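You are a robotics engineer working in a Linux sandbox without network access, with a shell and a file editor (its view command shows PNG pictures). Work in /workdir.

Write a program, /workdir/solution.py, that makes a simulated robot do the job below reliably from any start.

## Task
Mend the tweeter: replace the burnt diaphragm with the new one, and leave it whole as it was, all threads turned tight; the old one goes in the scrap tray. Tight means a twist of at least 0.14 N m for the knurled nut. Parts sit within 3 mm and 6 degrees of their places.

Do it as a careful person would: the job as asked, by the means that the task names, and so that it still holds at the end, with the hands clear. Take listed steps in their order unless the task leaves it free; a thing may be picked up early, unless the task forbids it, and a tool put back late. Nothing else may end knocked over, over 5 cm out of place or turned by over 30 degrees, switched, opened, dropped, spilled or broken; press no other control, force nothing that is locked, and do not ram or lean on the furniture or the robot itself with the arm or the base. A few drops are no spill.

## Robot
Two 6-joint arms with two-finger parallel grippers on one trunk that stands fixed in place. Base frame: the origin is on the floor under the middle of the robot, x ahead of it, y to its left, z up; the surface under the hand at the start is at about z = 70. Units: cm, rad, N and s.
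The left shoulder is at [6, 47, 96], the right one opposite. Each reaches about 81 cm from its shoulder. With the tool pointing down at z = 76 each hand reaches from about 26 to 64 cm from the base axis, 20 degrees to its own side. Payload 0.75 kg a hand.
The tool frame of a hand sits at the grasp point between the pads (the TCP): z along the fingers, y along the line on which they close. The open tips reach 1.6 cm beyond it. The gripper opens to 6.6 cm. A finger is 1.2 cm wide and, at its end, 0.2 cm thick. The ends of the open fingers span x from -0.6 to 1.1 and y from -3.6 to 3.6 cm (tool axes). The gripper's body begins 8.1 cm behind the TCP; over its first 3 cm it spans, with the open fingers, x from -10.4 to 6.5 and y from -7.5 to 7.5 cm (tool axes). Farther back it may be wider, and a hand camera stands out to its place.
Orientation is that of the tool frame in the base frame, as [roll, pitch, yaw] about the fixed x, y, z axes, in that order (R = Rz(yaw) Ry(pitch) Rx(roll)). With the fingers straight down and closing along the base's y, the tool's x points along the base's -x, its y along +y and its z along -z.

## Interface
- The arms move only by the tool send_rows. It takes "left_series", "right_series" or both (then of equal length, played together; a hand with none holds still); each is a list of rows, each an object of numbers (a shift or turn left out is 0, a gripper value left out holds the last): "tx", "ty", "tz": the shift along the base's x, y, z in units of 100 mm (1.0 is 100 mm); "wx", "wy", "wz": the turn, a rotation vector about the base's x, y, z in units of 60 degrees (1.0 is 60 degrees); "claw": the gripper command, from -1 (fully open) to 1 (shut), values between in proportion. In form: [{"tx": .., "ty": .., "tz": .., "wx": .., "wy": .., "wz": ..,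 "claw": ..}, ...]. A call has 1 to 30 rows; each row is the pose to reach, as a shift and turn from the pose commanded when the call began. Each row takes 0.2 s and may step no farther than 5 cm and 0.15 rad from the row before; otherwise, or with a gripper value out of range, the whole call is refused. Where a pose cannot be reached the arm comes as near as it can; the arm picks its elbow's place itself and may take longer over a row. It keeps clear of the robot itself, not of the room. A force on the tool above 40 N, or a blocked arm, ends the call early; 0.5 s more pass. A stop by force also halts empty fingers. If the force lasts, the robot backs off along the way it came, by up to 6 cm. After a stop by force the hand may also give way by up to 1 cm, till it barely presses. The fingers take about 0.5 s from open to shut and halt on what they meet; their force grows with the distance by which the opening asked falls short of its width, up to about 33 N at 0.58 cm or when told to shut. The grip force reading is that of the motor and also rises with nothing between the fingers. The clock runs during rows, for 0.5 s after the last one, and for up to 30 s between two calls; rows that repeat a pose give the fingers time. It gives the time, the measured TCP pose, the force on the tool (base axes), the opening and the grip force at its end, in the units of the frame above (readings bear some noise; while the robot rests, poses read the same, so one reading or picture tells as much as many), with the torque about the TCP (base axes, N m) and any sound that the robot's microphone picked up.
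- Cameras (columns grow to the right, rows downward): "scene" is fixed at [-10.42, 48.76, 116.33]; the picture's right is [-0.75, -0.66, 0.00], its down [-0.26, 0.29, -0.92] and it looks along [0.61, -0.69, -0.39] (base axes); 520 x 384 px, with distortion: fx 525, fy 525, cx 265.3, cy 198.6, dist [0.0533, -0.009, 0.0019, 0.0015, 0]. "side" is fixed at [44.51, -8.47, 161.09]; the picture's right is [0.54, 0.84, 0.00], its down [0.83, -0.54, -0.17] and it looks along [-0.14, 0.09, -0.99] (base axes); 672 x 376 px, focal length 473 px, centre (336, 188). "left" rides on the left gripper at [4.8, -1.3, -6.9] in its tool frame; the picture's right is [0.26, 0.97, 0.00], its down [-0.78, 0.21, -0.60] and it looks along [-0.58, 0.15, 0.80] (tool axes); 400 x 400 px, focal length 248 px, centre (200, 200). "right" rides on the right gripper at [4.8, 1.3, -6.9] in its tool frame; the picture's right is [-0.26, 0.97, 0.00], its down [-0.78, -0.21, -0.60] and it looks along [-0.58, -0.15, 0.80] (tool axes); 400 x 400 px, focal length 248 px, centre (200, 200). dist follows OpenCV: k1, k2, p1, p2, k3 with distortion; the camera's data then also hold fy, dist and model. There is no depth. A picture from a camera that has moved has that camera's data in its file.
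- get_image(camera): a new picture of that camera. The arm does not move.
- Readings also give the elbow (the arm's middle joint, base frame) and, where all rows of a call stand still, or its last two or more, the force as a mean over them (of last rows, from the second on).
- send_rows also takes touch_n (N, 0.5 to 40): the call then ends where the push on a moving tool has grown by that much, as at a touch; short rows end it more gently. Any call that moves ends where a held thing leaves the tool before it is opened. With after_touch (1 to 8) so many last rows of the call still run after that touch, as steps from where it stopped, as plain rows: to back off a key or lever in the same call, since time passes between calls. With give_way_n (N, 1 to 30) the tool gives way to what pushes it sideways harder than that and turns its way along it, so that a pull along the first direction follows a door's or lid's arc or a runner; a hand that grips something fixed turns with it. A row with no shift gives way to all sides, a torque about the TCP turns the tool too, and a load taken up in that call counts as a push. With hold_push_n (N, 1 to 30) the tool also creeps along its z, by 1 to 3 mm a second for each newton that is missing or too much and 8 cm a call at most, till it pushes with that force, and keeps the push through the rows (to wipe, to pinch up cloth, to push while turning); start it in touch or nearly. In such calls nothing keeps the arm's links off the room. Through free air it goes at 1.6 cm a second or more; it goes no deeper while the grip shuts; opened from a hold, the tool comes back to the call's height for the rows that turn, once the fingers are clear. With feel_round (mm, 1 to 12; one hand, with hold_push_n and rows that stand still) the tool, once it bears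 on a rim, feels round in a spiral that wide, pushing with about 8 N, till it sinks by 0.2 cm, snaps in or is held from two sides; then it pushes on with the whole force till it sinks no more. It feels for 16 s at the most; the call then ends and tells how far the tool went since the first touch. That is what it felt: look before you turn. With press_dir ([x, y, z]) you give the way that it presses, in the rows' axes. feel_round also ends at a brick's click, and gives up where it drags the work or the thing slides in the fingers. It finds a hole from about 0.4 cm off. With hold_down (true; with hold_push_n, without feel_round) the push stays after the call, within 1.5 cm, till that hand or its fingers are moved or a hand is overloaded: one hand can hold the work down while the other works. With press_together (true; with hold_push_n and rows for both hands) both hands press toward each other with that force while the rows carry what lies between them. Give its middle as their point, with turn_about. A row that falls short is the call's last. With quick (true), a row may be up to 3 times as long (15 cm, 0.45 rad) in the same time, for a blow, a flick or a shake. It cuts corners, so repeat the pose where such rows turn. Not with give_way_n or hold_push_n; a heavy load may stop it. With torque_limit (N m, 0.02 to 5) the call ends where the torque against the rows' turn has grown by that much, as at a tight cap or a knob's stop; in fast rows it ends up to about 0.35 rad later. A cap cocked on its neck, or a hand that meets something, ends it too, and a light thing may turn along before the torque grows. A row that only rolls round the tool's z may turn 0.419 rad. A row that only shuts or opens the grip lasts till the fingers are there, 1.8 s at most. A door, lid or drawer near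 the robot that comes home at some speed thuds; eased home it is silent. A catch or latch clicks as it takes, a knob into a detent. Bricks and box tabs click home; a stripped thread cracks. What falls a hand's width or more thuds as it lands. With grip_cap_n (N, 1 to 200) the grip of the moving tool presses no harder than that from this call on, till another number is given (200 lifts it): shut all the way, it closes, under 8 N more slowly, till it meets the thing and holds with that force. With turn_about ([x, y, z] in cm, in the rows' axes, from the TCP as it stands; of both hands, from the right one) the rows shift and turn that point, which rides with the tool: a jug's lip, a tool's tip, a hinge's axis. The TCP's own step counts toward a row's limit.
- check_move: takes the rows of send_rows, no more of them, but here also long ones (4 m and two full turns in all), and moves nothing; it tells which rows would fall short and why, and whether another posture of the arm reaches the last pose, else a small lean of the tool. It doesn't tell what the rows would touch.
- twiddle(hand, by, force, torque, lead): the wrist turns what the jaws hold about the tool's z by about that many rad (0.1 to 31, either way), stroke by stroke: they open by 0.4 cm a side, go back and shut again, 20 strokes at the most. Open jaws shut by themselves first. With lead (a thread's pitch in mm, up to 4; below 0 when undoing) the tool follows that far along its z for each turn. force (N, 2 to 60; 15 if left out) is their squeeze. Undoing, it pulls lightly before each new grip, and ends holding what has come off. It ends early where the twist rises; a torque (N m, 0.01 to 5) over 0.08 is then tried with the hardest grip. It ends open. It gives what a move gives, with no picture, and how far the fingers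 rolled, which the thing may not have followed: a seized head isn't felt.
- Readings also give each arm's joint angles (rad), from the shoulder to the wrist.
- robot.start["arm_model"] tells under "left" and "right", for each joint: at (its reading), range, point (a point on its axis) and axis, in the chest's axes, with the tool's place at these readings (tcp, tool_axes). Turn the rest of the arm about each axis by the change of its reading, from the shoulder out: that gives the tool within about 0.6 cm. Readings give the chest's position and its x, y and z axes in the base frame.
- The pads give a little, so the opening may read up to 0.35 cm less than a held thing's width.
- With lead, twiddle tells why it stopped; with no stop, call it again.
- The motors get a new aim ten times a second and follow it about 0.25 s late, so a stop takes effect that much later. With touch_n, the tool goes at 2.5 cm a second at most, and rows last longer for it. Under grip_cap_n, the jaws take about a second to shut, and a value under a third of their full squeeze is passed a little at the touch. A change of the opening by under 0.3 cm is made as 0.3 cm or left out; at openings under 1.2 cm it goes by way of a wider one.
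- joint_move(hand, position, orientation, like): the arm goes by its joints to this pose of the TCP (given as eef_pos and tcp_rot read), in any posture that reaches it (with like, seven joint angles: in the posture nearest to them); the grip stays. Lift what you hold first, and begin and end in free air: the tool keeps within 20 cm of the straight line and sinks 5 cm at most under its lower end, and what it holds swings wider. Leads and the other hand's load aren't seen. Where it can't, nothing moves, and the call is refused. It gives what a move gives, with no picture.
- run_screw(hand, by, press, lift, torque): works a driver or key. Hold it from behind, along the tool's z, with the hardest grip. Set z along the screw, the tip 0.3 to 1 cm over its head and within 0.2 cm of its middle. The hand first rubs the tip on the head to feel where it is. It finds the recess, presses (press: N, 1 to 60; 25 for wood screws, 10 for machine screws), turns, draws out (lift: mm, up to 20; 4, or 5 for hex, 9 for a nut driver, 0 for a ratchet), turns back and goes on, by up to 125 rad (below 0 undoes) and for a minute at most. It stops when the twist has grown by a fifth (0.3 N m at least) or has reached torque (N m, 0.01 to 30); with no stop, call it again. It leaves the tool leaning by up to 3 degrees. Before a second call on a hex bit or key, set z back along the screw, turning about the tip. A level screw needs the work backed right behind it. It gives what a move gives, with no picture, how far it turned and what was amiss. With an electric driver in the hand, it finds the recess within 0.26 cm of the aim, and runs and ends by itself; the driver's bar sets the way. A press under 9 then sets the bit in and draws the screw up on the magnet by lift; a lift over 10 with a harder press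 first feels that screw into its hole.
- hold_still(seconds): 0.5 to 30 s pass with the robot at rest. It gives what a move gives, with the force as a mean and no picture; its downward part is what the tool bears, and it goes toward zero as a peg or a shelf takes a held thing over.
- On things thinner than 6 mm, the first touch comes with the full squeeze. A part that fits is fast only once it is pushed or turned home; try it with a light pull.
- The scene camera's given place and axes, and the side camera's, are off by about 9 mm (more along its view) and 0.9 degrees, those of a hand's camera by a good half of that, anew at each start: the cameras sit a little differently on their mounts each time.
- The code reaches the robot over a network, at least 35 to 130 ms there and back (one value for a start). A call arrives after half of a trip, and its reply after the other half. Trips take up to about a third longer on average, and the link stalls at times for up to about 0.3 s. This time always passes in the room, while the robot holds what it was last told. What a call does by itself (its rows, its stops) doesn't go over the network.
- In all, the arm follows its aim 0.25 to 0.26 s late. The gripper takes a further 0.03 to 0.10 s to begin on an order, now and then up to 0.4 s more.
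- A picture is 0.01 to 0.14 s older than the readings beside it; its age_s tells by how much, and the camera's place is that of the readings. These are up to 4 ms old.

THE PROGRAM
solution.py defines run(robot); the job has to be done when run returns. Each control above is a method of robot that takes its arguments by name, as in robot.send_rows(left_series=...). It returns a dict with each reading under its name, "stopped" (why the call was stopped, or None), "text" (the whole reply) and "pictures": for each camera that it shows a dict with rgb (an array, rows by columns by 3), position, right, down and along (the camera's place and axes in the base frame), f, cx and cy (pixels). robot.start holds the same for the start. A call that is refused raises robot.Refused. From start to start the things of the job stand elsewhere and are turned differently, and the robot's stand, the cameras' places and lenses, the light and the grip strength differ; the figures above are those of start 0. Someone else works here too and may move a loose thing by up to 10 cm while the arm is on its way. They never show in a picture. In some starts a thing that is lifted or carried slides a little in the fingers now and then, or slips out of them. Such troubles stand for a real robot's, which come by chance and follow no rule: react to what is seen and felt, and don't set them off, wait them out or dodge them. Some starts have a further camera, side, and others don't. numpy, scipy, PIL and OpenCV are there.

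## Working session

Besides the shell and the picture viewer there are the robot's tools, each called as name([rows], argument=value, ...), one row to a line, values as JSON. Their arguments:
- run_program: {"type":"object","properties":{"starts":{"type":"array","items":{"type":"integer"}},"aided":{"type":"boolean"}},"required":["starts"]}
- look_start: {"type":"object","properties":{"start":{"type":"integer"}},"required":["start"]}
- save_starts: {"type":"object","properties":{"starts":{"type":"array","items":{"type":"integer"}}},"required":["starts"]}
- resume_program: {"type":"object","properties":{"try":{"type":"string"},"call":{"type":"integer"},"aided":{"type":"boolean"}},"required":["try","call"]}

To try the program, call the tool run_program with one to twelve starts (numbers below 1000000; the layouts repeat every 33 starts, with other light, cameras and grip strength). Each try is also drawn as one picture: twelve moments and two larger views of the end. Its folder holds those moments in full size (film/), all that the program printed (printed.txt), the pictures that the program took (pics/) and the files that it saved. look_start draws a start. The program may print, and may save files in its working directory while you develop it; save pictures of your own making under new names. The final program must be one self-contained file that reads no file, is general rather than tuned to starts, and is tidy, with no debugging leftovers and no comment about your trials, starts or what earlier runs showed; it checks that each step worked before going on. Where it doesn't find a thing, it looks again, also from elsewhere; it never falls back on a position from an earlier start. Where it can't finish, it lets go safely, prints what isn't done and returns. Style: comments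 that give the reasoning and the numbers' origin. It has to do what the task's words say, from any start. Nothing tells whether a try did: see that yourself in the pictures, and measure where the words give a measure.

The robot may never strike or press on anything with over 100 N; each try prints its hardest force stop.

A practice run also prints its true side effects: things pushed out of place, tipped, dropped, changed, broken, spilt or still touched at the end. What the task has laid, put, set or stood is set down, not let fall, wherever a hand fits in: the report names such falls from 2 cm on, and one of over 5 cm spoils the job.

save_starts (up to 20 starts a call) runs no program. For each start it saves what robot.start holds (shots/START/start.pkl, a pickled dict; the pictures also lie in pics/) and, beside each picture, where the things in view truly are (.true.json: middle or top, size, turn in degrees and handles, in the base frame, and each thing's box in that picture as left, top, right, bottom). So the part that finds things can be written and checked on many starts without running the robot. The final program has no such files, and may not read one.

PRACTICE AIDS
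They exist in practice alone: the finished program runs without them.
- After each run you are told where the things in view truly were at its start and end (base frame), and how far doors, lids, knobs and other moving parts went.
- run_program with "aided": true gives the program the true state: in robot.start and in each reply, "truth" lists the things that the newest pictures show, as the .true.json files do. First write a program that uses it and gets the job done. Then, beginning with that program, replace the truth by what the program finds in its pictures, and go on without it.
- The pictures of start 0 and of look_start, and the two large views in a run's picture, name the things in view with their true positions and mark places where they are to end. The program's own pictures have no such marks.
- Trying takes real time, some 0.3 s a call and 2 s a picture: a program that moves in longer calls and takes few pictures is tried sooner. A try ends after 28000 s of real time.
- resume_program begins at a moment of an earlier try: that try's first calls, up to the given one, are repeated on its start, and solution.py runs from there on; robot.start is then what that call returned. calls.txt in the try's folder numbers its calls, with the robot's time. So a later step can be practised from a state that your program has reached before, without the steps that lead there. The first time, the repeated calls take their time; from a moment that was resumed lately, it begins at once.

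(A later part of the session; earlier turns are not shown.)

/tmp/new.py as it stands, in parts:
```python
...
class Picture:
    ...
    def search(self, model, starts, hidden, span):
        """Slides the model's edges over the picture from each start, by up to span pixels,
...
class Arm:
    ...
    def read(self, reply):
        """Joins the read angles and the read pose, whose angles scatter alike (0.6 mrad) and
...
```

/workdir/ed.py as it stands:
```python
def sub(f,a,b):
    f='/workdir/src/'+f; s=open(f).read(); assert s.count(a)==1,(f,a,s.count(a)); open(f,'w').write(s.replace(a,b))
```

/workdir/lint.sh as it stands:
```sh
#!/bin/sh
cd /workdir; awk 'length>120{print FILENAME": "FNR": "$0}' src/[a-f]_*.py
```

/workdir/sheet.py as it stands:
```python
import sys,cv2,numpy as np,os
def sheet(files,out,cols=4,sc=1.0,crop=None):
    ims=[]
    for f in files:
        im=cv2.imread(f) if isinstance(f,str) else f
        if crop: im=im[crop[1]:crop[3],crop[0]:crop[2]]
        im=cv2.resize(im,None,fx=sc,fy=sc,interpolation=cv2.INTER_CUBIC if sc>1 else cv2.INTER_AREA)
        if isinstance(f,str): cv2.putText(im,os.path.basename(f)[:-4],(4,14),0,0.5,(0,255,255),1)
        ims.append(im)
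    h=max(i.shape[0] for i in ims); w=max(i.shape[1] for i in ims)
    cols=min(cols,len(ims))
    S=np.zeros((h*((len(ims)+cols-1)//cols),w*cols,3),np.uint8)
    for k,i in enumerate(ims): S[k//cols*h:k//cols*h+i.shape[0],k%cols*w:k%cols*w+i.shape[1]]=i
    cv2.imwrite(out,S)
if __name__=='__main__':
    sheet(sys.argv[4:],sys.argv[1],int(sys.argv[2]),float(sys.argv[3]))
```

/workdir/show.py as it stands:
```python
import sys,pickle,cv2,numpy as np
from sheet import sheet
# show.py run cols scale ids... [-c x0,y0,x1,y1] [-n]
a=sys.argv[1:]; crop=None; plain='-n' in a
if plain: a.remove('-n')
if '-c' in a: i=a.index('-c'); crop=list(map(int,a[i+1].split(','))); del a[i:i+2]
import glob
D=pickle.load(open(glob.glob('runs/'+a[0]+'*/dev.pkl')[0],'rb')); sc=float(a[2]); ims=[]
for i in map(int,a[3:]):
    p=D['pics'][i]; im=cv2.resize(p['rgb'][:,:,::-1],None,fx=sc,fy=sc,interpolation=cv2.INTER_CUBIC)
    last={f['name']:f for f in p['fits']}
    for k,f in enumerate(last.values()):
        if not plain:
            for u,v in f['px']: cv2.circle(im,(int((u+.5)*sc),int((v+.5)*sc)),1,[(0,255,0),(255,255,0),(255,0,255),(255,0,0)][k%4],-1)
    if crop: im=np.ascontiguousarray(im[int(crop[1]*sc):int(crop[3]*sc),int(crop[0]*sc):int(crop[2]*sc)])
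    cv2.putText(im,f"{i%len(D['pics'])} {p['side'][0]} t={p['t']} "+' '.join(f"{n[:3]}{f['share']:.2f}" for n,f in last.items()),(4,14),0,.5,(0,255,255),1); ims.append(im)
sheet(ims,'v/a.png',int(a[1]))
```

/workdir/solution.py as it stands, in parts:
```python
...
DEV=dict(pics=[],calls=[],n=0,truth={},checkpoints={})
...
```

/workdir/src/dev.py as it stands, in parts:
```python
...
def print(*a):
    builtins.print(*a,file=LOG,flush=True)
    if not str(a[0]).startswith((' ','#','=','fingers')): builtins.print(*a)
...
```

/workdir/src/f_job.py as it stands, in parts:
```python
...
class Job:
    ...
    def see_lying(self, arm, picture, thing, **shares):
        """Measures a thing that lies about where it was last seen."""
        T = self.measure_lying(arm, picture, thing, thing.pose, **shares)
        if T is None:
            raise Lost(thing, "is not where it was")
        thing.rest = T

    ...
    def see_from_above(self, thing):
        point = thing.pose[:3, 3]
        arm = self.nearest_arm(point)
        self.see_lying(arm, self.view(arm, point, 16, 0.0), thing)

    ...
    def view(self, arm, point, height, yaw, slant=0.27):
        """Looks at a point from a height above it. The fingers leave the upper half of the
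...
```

run_program(starts=[375,309,342,12,8,16,19,32], aided=true)

```text
start 375: the program ran to its end; ended at 767 s after 461 calls; force stops 0; side effects: none; picture: runs/037_start375/film.png
truly, at the start (base frame, cm): new diaphragm middle [41.0, -12.6, 72.0], turned -47.0 degrees; black back cover middle [43.5, -2.0, 76.0], turned -90.0 degrees; knurled nut middle [43.5, 1.0, 77.5], turned -90.0 degrees; knurled nut middle [43.5, -5.0, 77.5], turned -90.0 degrees; burnt diaphragm middle [43.5, -2.0, 75.2], turned -90.0 degrees; scrap top [44.5, 13.0, 71.6], turned -90.0 degrees; scrap tray middle [44.5, 13.0, 72.6], turned -90.0 degrees; driver magnet middle [43.5, -2.0, 74.6], turned -90.0 degrees; tweeter leaflet middle [61.0, -2.0, 84.5], turned -90.0 degrees; service board middle [51.0, -2.0, 71.0], turned -90.0 degrees; small yellow t-shirt middle [41.2, -42.1, 72.6], its own corners (two of the hem, then the upper outer ends) [[43.0, -42.9, 70.1], [39.6, -37.1, 70.1], [37.4, -33.4, 70.5], [47.8, -49.4, 70.1]], the middle of its top edge [41.1, -30.6, 70.1], 24% lying open
truly, at the end (base frame, cm): new diaphragm middle [43.6, -2.0, 75.2], turned 89.0 degrees; black back cover middle [43.5, -2.1, 76.0], turned -91.0 degrees; knurled nut middle [43.6, 1.0, 77.5], turned -178.0 degrees; knurled nut middle [43.5, -5.0, 77.5], turned 177.0 degrees; burnt diaphragm middle [44.8, 12.8, 72.4], turned 90.0 degrees; scrap top [44.5, 13.0, 71.6], turned -90.0 degrees; small yellow t-shirt middle [41.2, -42.1, 72.6], its own corners (two of the hem, then the upper outer ends) [[43.0, -42.9, 70.1], [39.6, -37.1, 70.1], [37.4, -33.4, 70.5], [47.8, -49.4, 70.1]], the middle of its top edge [41.1, -30.6, 70.1], 24% lying open; scrap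 tray middle [44.5, 13.0, 72.6], turned -90.0 degrees; driver magnet middle [43.5, -2.0, 74.6], turned -91.0 degrees; service board middle [51.0, -2.0, 71.0], turned -90.0 degrees
mode none
The tweeter is mended, its nuts are tight and the burnt diaphragm is in the scrap tray.
end 767.1 r0.25 l0.22 l0.21 l0.23 r0.35 l0.29

start 309: the program ran to its end; ended at 760 s after 462 calls; force stops 0; side effects: none; picture: runs/037_start309/film.png
truly, at the start (base frame, cm): new diaphragm middle [41.0, -12.6, 72.0], turned -47.0 degrees; black back cover middle [43.5, -2.0, 76.0], turned -90.0 degrees; knurled nut middle [43.5, 1.0, 77.5], turned -90.0 degrees; knurled nut middle [43.5, -5.0, 77.5], turned -90.0 degrees; burnt diaphragm middle [43.5, -2.0, 75.2], turned -90.0 degrees; scrap top [44.5, 13.0, 71.6], turned -90.0 degrees; small yellow t-shirt middle [41.2, -42.1, 72.6], its own corners (two of the hem, then the upper outer ends) [[43.0, -42.9, 70.1], [39.6, -37.1, 70.1], [37.4, -33.4, 70.5], [47.8, -49.4, 70.1]], the middle of its top edge [41.1, -30.6, 70.1], 24% lying open; paint brush middle [66.0, -38.0, 70.8], turned 5.0 degrees; tweeter leaflet middle [61.0, -2.0, 84.5], turned -90.0 degrees; scrap tray middle [44.5, 13.0, 72.6], turned -90.0 degrees; driver magnet middle [43.5, -2.0, 74.6], turned -90.0 degrees; service board middle [51.0, -2.0, 71.0], turned -90.0 degrees; sponge middle [79.1, -27.5, 71.6]
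truly, at the end (base frame, cm): new diaphragm middle [43.6, -1.9, 75.2], turned 88.0 degrees; black back cover middle [43.4, -2.0, 76.0], turned -91.0 degrees; knurled nut middle [43.6, 1.0, 77.5], turned -174.0 degrees; knurled nut middle [43.5, -5.0, 77.5], turned 161.0 degrees; burnt diaphragm middle [44.6, 12.9, 72.4], turned 90.0 degrees; scrap top [44.5, 13.0, 71.6], turned -90.0 degrees; small yellow t-shirt middle [41.2, -42.1, 72.6], its own corners (two of the hem, then the upper outer ends) [[43.0, -42.9, 70.1], [39.6, -37.1, 70.1], [37.4, -33.4, 70.5], [47.8, -49.4, 70.1]], the middle of its top edge [41.1, -30.6, 70.1], 24% lying open; scrap tray middle [44.5, 13.0, 72.6], turned -90.0 degrees; driver magnet middle [43.5, -2.0, 74.6], turned -91.0 degrees; service board middle [51.0, -2.0, 71.0], turned -90.0 degrees
mode none
The tweeter is mended, its nuts are tight and the burnt diaphragm is in the scrap tray.
end 759.7 r0.22 r0.22 r0.20 l0.27 r0.28 l0.31

start 342: the program ran to its end; ended at 816 s after 517 calls; force stops 0; side effects: none; picture: runs/037_start342/film.png
truly, at the start (base frame, cm): new diaphragm middle [41.0, -12.6, 72.0], turned -47.0 degrees; black back cover middle [43.5, -2.0, 76.0], turned -90.0 degrees; knurled nut middle [43.5, 1.0, 77.5], turned -90.0 degrees; knurled nut middle [43.5, -5.0, 77.5], turned -90.0 degrees; burnt diaphragm middle [43.5, -2.0, 75.2], turned -90.0 degrees; scrap top [44.5, 13.0, 71.6], turned -90.0 degrees; scrap tray middle [44.5, 13.0, 72.6], turned -90.0 degrees; driver magnet middle [43.5, -2.0, 74.6], turned -90.0 degrees; tweeter leaflet middle [61.0, -2.0, 84.5], turned -90.0 degrees; service board middle [51.0, -2.0, 71.0], turned -90.0 degrees; small yellow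 t-shirt middle [41.2, -42.1, 72.6], its own corners (two of the hem, then the upper outer ends) [[43.0, -42.9, 70.1], [39.6, -37.0, 70.1], [37.4, -33.4, 70.5], [47.8, -49.4, 70.1]], the middle of its top edge [41.1, -30.6, 70.1], 24% lying open
truly, at the end (base frame, cm): new diaphragm middle [43.6, -1.9, 75.2], turned 89.0 degrees; black back cover middle [43.5, -2.0, 76.0], turned -91.0 degrees; knurled nut middle [43.6, 1.0, 77.5], turned 171.0 degrees; knurled nut middle [43.5, -5.0, 77.5], turned -166.0 degrees; burnt diaphragm middle [44.6, 13.0, 72.4], turned 180.0 degrees; scrap top [44.5, 13.0, 71.6], turned -90.0 degrees; small yellow t-shirt middle [41.2, -42.1, 72.6], its own corners (two of the hem, then the upper outer ends) [[43.0, -42.9, 70.1], [39.6, -37.0, 70.1], [37.4, -33.4, 70.5], [47.8, -49.4, 70.1]], the middle of its top edge [41.1, -30.6, 70.1], 24% lying open; scrap tray middle [44.5, 13.0, 72.6], turned -90.0 degrees; driver magnet middle [43.5, -2.0, 74.6], turned -91.0 degrees; service board middle [51.0, -2.0, 71.0], turned -90.0 degrees
mode none
The tweeter is mended, its nuts are tight and the burnt diaphragm is in the scrap tray.
end 816.5 r0.29 l0.23 l0.28 r0.33 l0.29

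start 12: the program ran to its end; ended at 791 s after 469 calls; force stops 0; side effects: none; picture: runs/037_start12/film.png
truly, at the start (base frame, cm): new diaphragm middle [41.0, -12.6, 72.0], turned -47.0 degrees; black back cover middle [43.5, -2.0, 76.0], turned -90.0 degrees; knurled nut middle [43.5, 1.0, 77.5], turned -90.0 degrees; knurled nut middle [43.5, -5.0, 77.5], turned -90.0 degrees; burnt diaphragm middle [43.5, -2.0, 75.2], turned -90.0 degrees; scrap top [44.5, 13.0, 71.6], turned -90.0 degrees; scrap tray middle [44.5, 13.0, 72.6], turned -90.0 degrees; driver magnet middle [43.5, -2.0, 74.6], turned -90.0 degrees; small yellow t-shirt middle [41.2, -42.1, 72.6], its own corners (two of the hem, then the upper outer ends) [[43.0, -42.9, 70.1], [39.6, -37.0, 70.1], [37.4, -33.4, 70.5], [47.8, -49.4, 70.1]], the middle of its top edge [41.1, -30.6, 70.1], 24% lying open; tweeter leaflet middle [61.0, -2.0, 84.5], turned -90.0 degrees; service board middle [51.0, -2.0, 71.0], turned -90.0 degrees
truly, at the end (base frame, cm): new diaphragm middle [43.5, -2.0, 75.2], turned 89.0 degrees; black back cover middle [43.6, -2.0, 76.0], turned -91.0 degrees; knurled nut middle [43.6, 1.0, 77.5], turned -158.0 degrees; knurled nut middle [43.5, -5.0, 77.5], turned -137.0 degrees; burnt diaphragm middle [44.7, 12.9, 72.4], turned 90.0 degrees; scrap top [44.5, 13.0, 71.6], turned -90.0 degrees; small yellow t-shirt middle [41.2, -42.1, 72.6], its own corners (two of the hem, then the upper outer ends) [[43.0, -42.9, 70.1], [39.6, -37.0, 70.1], [37.4, -33.4, 70.5], [47.8, -49.4, 70.1]], the middle of its top edge [41.1, -30.6, 70.1], 24% lying open; scrap tray middle [44.5, 13.0, 72.6], turned -90.0 degrees; driver magnet middle [43.5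, -2.0, 74.6], turned -91.0 degrees; service board middle [51.0, -2.0, 71.0], turned -90.0 degrees
mode none
Looking again: the scrap tray is not where it was.
The tweeter is mended, its nuts are tight and the burnt diaphragm is in the scrap tray.
end 790.9 r0.31 l0.31 r0.28 l0.30

start 8: the program ran to its end; ended at 781 s after 487 calls; force stops 0; side effects: none; picture: runs/037_start8/film.png
truly, at the start (base frame, cm): new diaphragm middle [40.2, -20.5, 72.0], turned -112.0 degrees; black back cover middle [43.5, -2.0, 76.0], turned -90.0 degrees; knurled nut middle [43.5, 1.0, 77.5], turned -90.0 degrees; knurled nut middle [43.5, -5.0, 77.5], turned -90.0 degrees; burnt diaphragm middle [43.5, -2.0, 75.2], turned -90.0 degrees; scrap top [44.5, 13.0, 71.6], turned -90.0 degrees; scrap tray middle [44.5, 13.0, 72.6], turned -90.0 degrees; driver magnet middle [43.5, -2.0, 74.6], turned -90.0 degrees; service board middle [51.0, -2.0, 71.0], turned -90.0 degrees; tweeter leaflet middle [61.0, -2.0, 84.5], turned -90.0 degrees; small yellow t-shirt middle [41.2, -42.1, 72.6], its own corners (two of the hem, then the upper outer ends) [[43.0, -42.9, 70.1], [39.6, -37.1, 70.1], [37.4, -33.4, 70.5], [47.8, -49.4, 70.1]], the middle of its top edge [41.1, -30.6, 70.1], 24% lying open
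truly, at the end (base frame, cm): new diaphragm middle [43.6, -2.0, 75.2], turned 89.0 degrees; black back cover middle [43.5, -2.1, 76.0], turned -92.0 degrees; knurled nut middle [43.6, 1.0, 77.5], turned -161.0 degrees; knurled nut middle [43.5, -5.0, 77.5], turned -145.0 degrees; burnt diaphragm middle [44.7, 12.9, 72.4], turned 90.0 degrees; scrap top [44.5, 13.0, 71.6], turned -90.0 degrees; small yellow t-shirt middle [41.2, -42.1, 72.6], its own corners (two of the hem, then the upper outer ends) [[43.0, -42.9, 70.1], [39.6, -37.1, 70.1], [37.4, -33.4, 70.5], [47.8, -49.4, 70.1]], the middle of its top edge [41.1, -30.6, 70.1], 24% lying open; scrap tray middle [44.5, 13.0, 72.6], turned -90.0 degrees; driver magnet middle [43.5, -2.0, 74.6], turned -91.0 degrees; service board middle [51.0, -2.0, 71.0], turned -90.0 degrees
mode none
Looking again: the scrap tray is not where it was.
The tweeter is mended, its nuts are tight and the burnt diaphragm is in the scrap tray.
end 781.3 r0.28 l0.30 r0.32 l0.30

start 16: the program ran to its end; ended at 702 s after 441 calls; force stops 0; side effects: none; picture: runs/037_start16/film.png
truly, at the start (base frame, cm): new diaphragm middle [34.1, -17.8, 72.0], turned 37.0 degrees; black back cover middle [38.5, -2.0, 76.0], turned -90.0 degrees; knurled nut middle [38.5, 1.0, 77.5], turned -90.0 degrees; knurled nut middle [38.5, -5.0, 77.5], turned -90.0 degrees; burnt diaphragm middle [38.5, -2.0, 75.2], turned -90.0 degrees; scrap top [39.5, 13.0, 71.6], turned -90.0 degrees; driver magnet middle [38.5, -2.0, 74.6], turned -90.0 degrees; tweeter leaflet middle [56.0, -2.0, 84.5], turned -90.0 degrees; scrap tray middle [39.5, 13.0, 72.6], turned -90.0 degrees; small yellow t-shirt middle [36.2, -42.1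, 72.6], its own corners (two of the hem, then the upper outer ends) [[38.0, -42.9, 70.1], [34.6, -37.1, 70.1], [32.4, -33.4, 70.5], [42.8, -49.4, 70.1]], the middle of its top edge [36.1, -30.6, 70.1], 24% lying open; service board middle [46.0, -2.0, 71.0], turned -90.0 degrees; paint brush middle [61.0, -38.0, 70.8], turned 5.0 degrees
truly, at the end (base frame, cm): new diaphragm middle [38.6, -2.0, 75.2], turned 89.0 degrees; black back cover middle [38.5, -2.0, 76.0], turned -91.0 degrees; knurled nut middle [38.6, 1.0, 77.5], turned -177.0 degrees; knurled nut middle [38.5, -5.0, 77.5], turned -140.0 degrees; burnt diaphragm middle [39.7, 12.9, 72.4], turned 90.0 degrees; scrap top [39.6, 13.0, 71.6], turned -90.0 degrees; small yellow t-shirt middle [36.2, -42.1, 72.6], its own corners (two of the hem, then the upper outer ends) [[38.0, -42.9, 70.1], [34.6, -37.1, 70.1], [32.4, -33.4, 70.5], [42.8, -49.4, 70.1]], the middle of its top edge [36.1, -30.6, 70.1], 24% lying open; scrap tray middle [39.6, 13.0, 72.6], turned -90.0 degrees; driver magnet middle [38.5, -2.0, 74.6], turned -91.0 degrees; paint brush middle [61.0, -38.0, 70.8], turned 5.0 degrees; tweeter leaflet middle [56.0, -2.0, 84.5], turned -90.0 degrees; service board middle [46.0, -2.0, 71.0], turned -90.0 degrees
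mode none
The tweeter is mended, its nuts are tight and the burnt diaphragm is in the scrap tray.
end 702.3 r0.31 l0.28 r0.33 l0.28

start 19: the program ran to its end; ended at 890 s after 537 calls; force stops 0; side effects: none; picture: runs/037_start19/film.png
truly, at the start (base frame, cm): new diaphragm middle [41.6, -15.8, 72.0], turned -89.0 degrees; black back cover middle [43.5, 3.0, 76.0], turned -90.0 degrees; knurled nut middle [43.5, 6.0, 77.5], turned -90.0 degrees; knurled nut middle [43.5, 0.0, 77.5], turned -90.0 degrees; burnt diaphragm middle [43.5, 3.0, 75.2], turned -90.0 degrees; scrap top [44.5, 18.0, 71.6], turned -90.0 degrees; scrap tray middle [44.5, 18.0, 72.6], turned -90.0 degrees; driver magnet middle [43.5, 3.0, 74.6], turned -90.0 degrees; tweeter leaflet middle [61.0, 3.0, 84.5], turned -90.0 degrees; service board middle [51.0, 3.0, 71.0], turned -90.0 degrees; small yellow t-shirt middle [41.2, -37.1, 72.6], its own corners (two of the hem, then the upper outer ends) [[43.0, -37.9, 70.1], [39.6, -32.0, 70.1], [37.4, -28.4, 70.5], [47.8, -44.4, 70.1]], the middle of its top edge [41.1, -25.6, 70.1], 24% lying open
truly, at the end (base frame, cm): new diaphragm middle [43.6, 2.9, 75.2], turned 89.0 degrees; black back cover middle [43.6, 2.9, 76.0], turned -91.0 degrees; knurled nut middle [43.6, 6.0, 77.5], turned 168.0 degrees; knurled nut middle [43.5, 0.0, 77.5], turned -176.0 degrees; burnt diaphragm middle [44.8, 17.7, 72.4], turned 90.0 degrees; scrap top [44.7, 17.9, 71.6], turned -90.0 degrees; small yellow t-shirt middle [41.2, -37.1, 72.6], its own corners (two of the hem, then the upper outer ends) [[43.0, -37.9, 70.1], [39.6, -32.0, 70.1], [37.4, -28.4, 70.5], [47.8, -44.4, 70.1]], the middle of its top edge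 [41.1, -25.6, 70.1], 24% lying open; scrap tray middle [44.7, 17.9, 72.6], turned -90.0 degrees; driver magnet middle [43.5, 3.0, 74.6], turned -91.0 degrees; service board middle [51.0, 3.0, 71.0], turned -90.0 degrees; tweeter leaflet middle [61.0, 3.0, 84.5], turned -90.0 degrees
mode none
Looking again: the left nut is not where it was.
The tweeter is mended, its nuts are tight and the burnt diaphragm is in the scrap tray.
end 890.2 r0.29 l0.28 r0.33 l0.29

start 32: the program ran to its end; ended at 704 s after 436 calls; force stops 0; side effects: none; picture: runs/037_start32/film.png
truly, at the start (base frame, cm): new diaphragm middle [34.8, -10.2, 72.0], turned 158.0 degrees; black back cover middle [33.5, 3.0, 76.0], turned -90.0 degrees; knurled nut middle [33.5, 6.0, 77.5], turned -90.0 degrees; knurled nut middle [33.5, 0.0, 77.5], turned -90.0 degrees; burnt diaphragm middle [33.5, 3.0, 75.2], turned -90.0 degrees; scrap top [34.5, 18.0, 71.6], turned -90.0 degrees; tweeter leaflet middle [51.0, 3.0, 84.5], turned -90.0 degrees; scrap tray middle [34.5, 18.0, 72.6], turned -90.0 degrees; driver magnet middle [33.5, 3.0, 74.6], turned -90.0 degrees; service board middle [41.0, 3.0, 71.0], turned -90.0 degrees; small yellow t-shirt middle [31.2, -37.1, 72.6], its own corners (two of the hem, then the upper outer ends) [[33.0, -37.9, 70.1], [29.6, -32.1, 70.1], [27.4, -28.4, 70.5], [37.8, -44.4, 70.1]], the middle of its top edge [31.1, -25.6, 70.1], 24% lying open; paint brush middle [56.0, -33.0, 70.8], turned 5.0 degrees
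truly, at the end (base frame, cm): new diaphragm middle [33.4, 2.9, 75.2], turned 90.0 degrees; black back cover middle [33.5, 3.0, 76.0], turned -91.0 degrees; knurled nut middle [33.5, 6.0, 77.5], turned -156.0 degrees; knurled nut middle [33.5, 0.0, 77.5], turned -154.0 degrees; burnt diaphragm middle [34.6, 17.7, 72.4], turned -90.0 degrees; scrap top [34.5, 17.9, 71.6], turned -90.0 degrees; small yellow t-shirt middle [31.2, -37.1, 72.6], its own corners (two of the hem, then the upper outer ends) [[33.0, -37.9, 70.1], [29.6, -32.1, 70.1], [27.4, -28.4, 70.5], [37.8, -44.4, 70.1]], the middle of its top edge [31.1, -25.6, 70.1], 24% lying open; scrap tray middle [34.5, 17.9, 72.6], turned -90.0 degrees; driver magnet middle [33.5, 3.0, 74.6], turned -90.0 degrees; paint brush middle [56.0, -33.0, 70.8], turned 5.0 degrees; tweeter leaflet middle [51.0, 2.9, 84.5], turned -90.0 degrees; service board middle [41.0, 2.9, 71.0], turned -90.0 degrees
mode none
Looking again: the new diaphragm is not where it was.
The tweeter is mended, its nuts are tight and the burnt diaphragm is in the scrap tray.
end 703.8 r0.28 l0.29 r0.29 l0.30
```

```bash
cd /workdir && for d in runs/037_*; do echo "== $d"; grep -h "not seen\|Looking\|NOT SEEN\|STOPPED\|SOUND" $d/log.txt | cut -c1-200 | head -30; done | head -150
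```

```text
== runs/037_start12
   #14 t=21.6 pic 5 scrap tray (aside) 0.69/36 0.91/35 0.91/35 0.94/35 NOT SEEN at [-0.25 14.25  0.  ] y-0.0 t0.0  true [ 1. 15. -0.] y-0 t0
   #294 t=546.0 STOPPED stopped in row 4 (right hand): the torque grew by the amount asked; the commanded pose is now the measured one
   #355 t=654.9 STOPPED stopped in row 7 (left hand): the torque grew by the amount asked; the commanded pose is now the measured one
   #464 t=784.6 pic 87 scrap tray (aside) 0.58/83 0.61/87 0.60/87 0.59/87 NOT SEEN at [ 1.28 14.97 -0.22] y-0.8 t0.0  true [ 0.74 15.02 -0.  ] y1 t0
Looking again: the scrap tray is not where it was.
== runs/037_start16
   #14 t=20.5 pic 5 scrap tray (aside) 0.90/41 NOT SEEN at [ 0.25 14.25  0.  ] y-0.0 t0.0  true [ 1. 15. -0.] y-0 t0
   #285 t=484.4 STOPPED stopped in row 5 (right hand): the torque grew by the amount asked; the commanded pose is now the measured one
   #337 t=584.0 STOPPED stopped in row 7 (left hand): the torque grew by the amount asked; the commanded pose is now the measured one
== runs/037_start19
   #4 t=6.1 pic 0 r magnet not seen [(0.38, 60), (0.54, 35)]
   #4 t=6.1 pic 0 r magnet not seen [(0.38, 60), (0.54, 35), (0.51, 39), (0.54, 35)]
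   #8 t=13.5 pic 2 r magnet not seen [(1.0, 56), (1.0, 51)]
   #12 t=18.6 pic 4 r magnet not seen [(1.0, 74), (1.0, 76)]
   #18 t=27.8 pic 7 r magnet not seen [(1.0, 58)]
   #24 t=37.7 pic 9 l magnet not seen [(0.47, 38), (0.57, 46)]
   #24 t=37.7 pic 9 l magnet not seen [(0.47, 38), (0.57, 46), (0.38, 40), (0.53, 47)]
   #28 t=44.8 pic 11 l magnet not seen [(0.99, 84), (1.0, 67)]
   #168 t=319.3 pic 31 l magnet not seen [(1.0, 30), (1.0, 29)]
   #172 t=325.3 pic 33 l magnet not seen [(1.0, 67), (1.0, 69)]
   #331 t=595.1 STOPPED stopped in row 5 (right hand): the torque grew by the amount asked; the commanded pose is now the measured one
   #339 t=608.0 pic 73 left nut (aside) 0.05/42 0.12/52 NOT SEEN at [-8.55 16.47 -0.03] y-0.2 t0.0  true [-6.6  9.   0. ] y-26 t0
Looking again: the left nut is not where it was.
   #392 t=713.7 STOPPED stopped in row 6 (left hand): the torque grew by the amount asked; the commanded pose is now the measured one
== runs/037_start309
   #14 t=21.6 pic 5 scrap tray (aside) 0.09/34 0.27/33 0.17/52 0.32/37 NOT SEEN at [-4.25 14.    0.  ] y-0.0 t0.0  true [ 1. 15. -0.] y-0 t0
   #274 t=506.5 STOPPED stopped in row 6 (right hand): the torque grew by the amount asked; the commanded pose is now the measured one
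   #326 t=603.5 STOPPED stopped in row 5 (left hand): the torque grew by the amount asked; the commanded pose is now the measured one
== runs/037_start32
   #14 t=21.0 pic 5 scrap tray (aside) 0.31/39 0.42/31 0.50/30 0.21/47 NOT SEEN at [-5.5 13.   0. ] y-0.0 t0.0  true [ 1. 15. -0.] y-0 t0
   #174 t=322.8 pic 34 new diaphragm (aside) 0.14/84 0.13/84 0.18/84 0.13/84 NOT SEEN at [  1.35 -13.22  -0.  ] y67.8 t0.0  true [  1.92 -10.24  -0.05] y-114 t0
Looking again: the new diaphragm is not where it was.
   #305 t=514.9 STOPPED stopped in row 5 (left hand): the torque grew by the amount asked; the commanded pose is now the measured one
   #357 t=617.6 STOPPED stopped in row 5 (left hand): the torque grew by the amount asked; the commanded pose is now the measured one
== runs/037_start342
   #156 t=280.2 pic 24 r magnet not seen [(0.0, 0), (0.0, 0)]
   #158 t=281.9 pic 25 r magnet not seen [(0.0, 0), (0.0, 0)]
   #158 t=281.9 pic 25 r magnet not seen [(0.0, 0), (0.0, 0), (0.0, 0), (0.0, 0)]
   #158 t=281.9 pic 25 r magnet not seen [(0.0, 0), (0.0, 0), (0.0, 0), (0.0, 0), (0.35, 51), (0.35, 34)]
   #258 t=443.6 pic 53 r magnet not seen [(1.0, 14)]
   #260 t=445.3 pic 54 r magnet not seen [(1.0, 13)]
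   #260 t=445.3 pic 54 r magnet not seen [(1.0, 13), (1.0, 11), (1.0, 13)]
   #260 t=445.3 pic 54 r magnet not seen [(1.0, 13), (1.0, 11), (1.0, 13), (0.13, 62), (0.35, 43)]
   #262 t=447.2 pic 55 r magnet not seen [(1.0, 13)]
   #264 t=448.8 pic 56 r magnet not seen [(1.0, 13)]
   #264 t=448.8 pic 56 r magnet not seen [(1.0, 13), (1.0, 11), (1.0, 14)]
   #264 t=448.8 pic 56 r magnet not seen [(1.0, 13), (1.0, 11), (1.0, 14), (0.15, 67), (0.27, 41)]
   #326 t=563.7 STOPPED stopped in row 6 (right hand): the torque grew by the amount asked; the commanded pose is now the measured one
   #383 t=664.3 STOPPED stopped in row 6 (left hand): the torque grew by the amount asked; the commanded pose is now the measured one
== runs/037_start375
   #14 t=21.2 pic 5 scrap tray (aside) 0.00/36 0.15/48 0.17/42 0.12/57 NOT SEEN at [-6.   12.25  0.  ] y-0.0 t0.0  true [ 1. 15. -0.] y-0 t0
   #128 t=253.9 pic 24 r magnet not seen [(0.93, 14), (1.0, 18)]
   #282 t=522.3 STOPPED stopped in row 6 (right hand): the torque grew by the amount asked; the commanded pose is now the measured one
   #339 t=625.2 STOPPED stopped in row 5 (left hand): the torque grew by the amount asked; the commanded pose is now the measured one
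== runs/037_start8
   #8 t=11.1 pic 2 r magnet not seen [(1.0, 77), (1.0, 69)]
   #16 t=23.1 pic 6 scrap tray (aside) 0.30/33 0.27/33 0.27/33 0.23/39 NOT SEEN at [-3.25 14.    0.  ] y-0.0 t0.0  true [ 1. 15. -0.] y-0 t0
   #349 t=575.9 STOPPED stopped in row 6 (right hand): the torque grew by the amount asked; the commanded pose is now the measured one
   #400 t=673.7 STOPPED stopped in row 7 (left hand): the torque grew by the amount asked; the commanded pose is now the measured one
   #482 t=775.2 pic 88 scrap tray (aside) 0.46/84 0.51/82 0.54/82 0.13/82 NOT SEEN at [ 1.27 14.93 -0.22] y-0.8 t0.0  true [ 0.74 15.02 -0.  ] y1 t0
Looking again: the scrap tray is not where it was.
```

```bash
cd /workdir && python3 - <<'E'
import glob,re,numpy as np
V=[]
for f in sorted(glob.glob('runs/037*/log.txt')):
    L=open(f).read().split('\n'); seen=False
    for i,l in enumerate(L):
        if 'checkpoint' in l and 'checkpoint 0' not in l: seen=True
        m=re.search(r'magnet (\S+) innov mm \[(.*?)\]',l)
        if m and seen:
            v=np.linalg.norm(np.array(m.group(2).split(),float)); V.append(v)
            if v>2: print(f[5:-8],l.strip()[:110])
print(len(V),np.percentile(V,[50,90,99,100]))
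E
```

```text
037_start19 #170 t=321.4 pic 32 l magnet 1.00/29 innov mm [-2.2  0.2 -1.4] deg [ 0.2  0.2 -0.1]
037_start19 #342 t=611.8 pic 74 l magnet 1.00/24 innov mm [-2.8 -3.1  0.3] deg [-0.1  0.   0.6]
037_start19 #354 t=626.5 pic 78 l magnet 1.00/61 innov mm [ 1.4  1.7 -0.4] deg [0.1 0.1 0. ]
037_start375 #162 t=318.0 pic 33 l magnet 0.91/44 innov mm [-1.4  0.4 -1.6] deg [ 0.   0.1 -0. ]
422 [0.34641016 0.89831761 1.98216572 4.18807832]
```

```bash
cd /workdir && export OMP_NUM_THREADS=1 OPENBLAS_NUM_THREADS=1 && tail -22 runs/037_start12/log.txt | cut -c1-200; python3 show.py 037_start12 3 1.3 86 87 88
```

```text
   #451 t=770.4 roll 0.365 tool [-0.02  3.03  7.71] w2.09 g32.7 F[-0.1, -0.5, -1.4] M[-0.12, 0.1, 0.19] lag[ -2 -56  -3  -2  -3 -18] nut [0.05 3.   5.6 ] y-66 t0
   #452 t=771.4 roll 0.449 tool [-0.01  3.03  7.73] w2.09 g33.1 F[-0.9, -0.8, -1.9] M[-0.13, 0.12, 0.13] lag[ -2 -56  -3  -2  -3 -14] nut [0.05 3.   5.6 ] y-66 t0
   #453 t=772.4 roll 0.522 tool [-0.03  3.04  7.72] w2.06 g33.1 F[8.4, -10.1, -0.3] M[0.01, 0.31, 0.2] lag[ -2 -53  -9  -2   0 -21] nut [0.05 3.   5.6 ] y-66 t0
   #454 t=773.4 roll 0.598 tool [0.   3.03 7.76] w2.06 g32.7 F[-1.4, -1.2, -1.3] M[-0.09, 0.15, 0.28] lag[ -2 -55  -3  -1  -3 -25] nut [0.05 3.   5.6 ] y-66 t0
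   #455 t=774.4 roll 0.681 tool [-0.01  3.03  7.76] w2.06 g33.5 F[-0.5, -2.9, -0.2] M[-0.01, 0.19, 0.27] lag[ -2 -55  -3  -2  -3 -22] nut [0.05 3.   5.6 ] y-66 t0
   #456 t=775.4 roll 0.761 tool [-0.02  3.    7.77] w2.06 g32.6 F[1.0, -4.2, 0.2] M[0.0, 0.18, 0.21] lag[ -2 -54  -5  -2  -1 -22] nut [0.05 3.   5.6 ] y-66 t0
   #457 t=776.4 roll 0.838 tool [-0.04  3.01  7.77] w2.06 g33.1 F[9.6, -13.7, 1.0] M[0.08, 0.34, 0.26] lag[ -3 -50 -12  -1   4 -25] nut [0.05 3.   5.6 ] y-67 t0
   #458 t=777.4 roll 0.916 tool [-0.05  3.    7.77] w2.09 g33.3 F[9.9, -13.2, -0.4] M[0.1, 0.38, 0.31] lag[ -3 -48 -17  -2   8 -27] nut [0.05 3.   5.6 ] y-67 t0
   #459 t=778.5 roll 0.994 tool [-0.15  2.92  7.98] w2.09 g32.8 F[0.6, -2.4, -7.5] M[0.05, 0.35, 0.35] lag[ -4 -51  -5  -3  -6 -29] nut [-0.05  2.9   5.7 ] y-67 t1
 TWIST left nut left 0.24/-66 0.19/-66 0.13/-66 0.19/-66 0.28/-66 0.26/-66 0.20/-66 0.25/-67 0.30/-67 0.34/-67 -> 0.30
   #462 t=780.8 pic 86 l magnet 1.00/48 innov mm [-0.4  0.4 -0.3] deg [ 0.   0.  -0.2]
   #462 t=780.8 pic 86 left nut (on the studs) 0.86/51 [0.01 2.98 5.52] y-0.0 t0.0 d[-0.01 -0.01 -0.02]  true [0.05 3.   5.6 ] y-67 t0
=== checkpoint 10 at call 462 t=780.8
   #464 t=784.6 pic 87 l magnet 1.00/25 innov mm [-0.1 -0.2 -0. ] deg [-0.  0. -0.]
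   #464 t=784.6 pic 87 scrap tray (aside) 0.58/83 0.61/87 0.60/87 0.59/87 NOT SEEN at [ 1.28 14.97 -0.22] y-0.8 t0.0  true [ 0.74 15.02 -0.  ] y1 t0
Looking again: the scrap tray is not where it was.
   #466 t=786.0 pic 88 l magnet 1.00/36 innov mm [ 0.1 -0.1  0. ] deg [ 0.  -0.  -0.1]
   #466 t=786.0 pic 88 scrap tray (aside) 1.00/88 [ 0.74 15.04 -0.09] y1.2 t0.1 d[-0.01  0.04 -0.09]  true [ 0.74 15.02 -0.  ] y1 t0
   #468 t=787.5 pic 89 l magnet 0.96/25 innov mm [-0.  -0.  -0.4] deg [-0.  0.  0.]
   #468 t=787.5 pic 89 burnt diaphragm (in the tray) 0.96/84 [ 0.89 14.95  0.44] y-179.0 t0.3 d[-0.45  0.03  0.15]  true [ 0.94 14.92  0.35] y-179 t0
The tweeter is mended, its nuts are tight and the burnt diaphragm is in the scrap tray.
end 790.9 r0.31 l0.31 r0.28 l0.30
```

View /workdir/v/a.png

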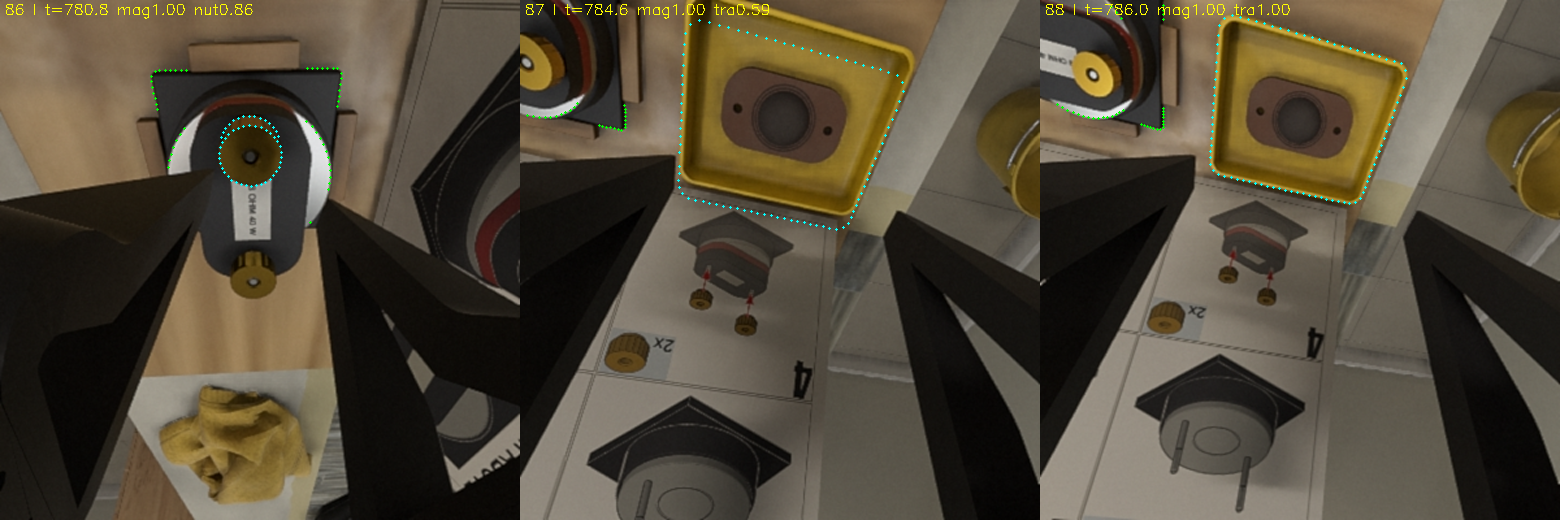

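```bash
cd /workdir && export OMP_NUM_THREADS=1 OPENBLAS_NUM_THREADS=1 && python3 - <<'E'
from ed import sub
sub('f_job.py','self.see_lying(arm, self.view(arm, point, 16, 0.0), thing)','self.see_lying(arm, self.view(arm, point, 20, 0.0), thing)')
E
./lint.sh; ./build.sh final; cp solution.py old/final_038.py; rm -rf old/src_038; cp -r src old/src_038; wc solution.py; grep -c "DEV\|pickle\|open(" solution.py; python3 -c "
print([(s,s%33) for s in (2025,2120,2215,2310,2405,2500,2595,2690,2785,2880,2975,3070)])"
```

```text
  2241  14118 112958 solution.py
0
[(2025, 12), (2120, 8), (2215, 4), (2310, 0), (2405, 29), (2500, 25), (2595, 21), (2690, 17), (2785, 13), (2880, 9), (2975, 5), (3070, 1)]
```

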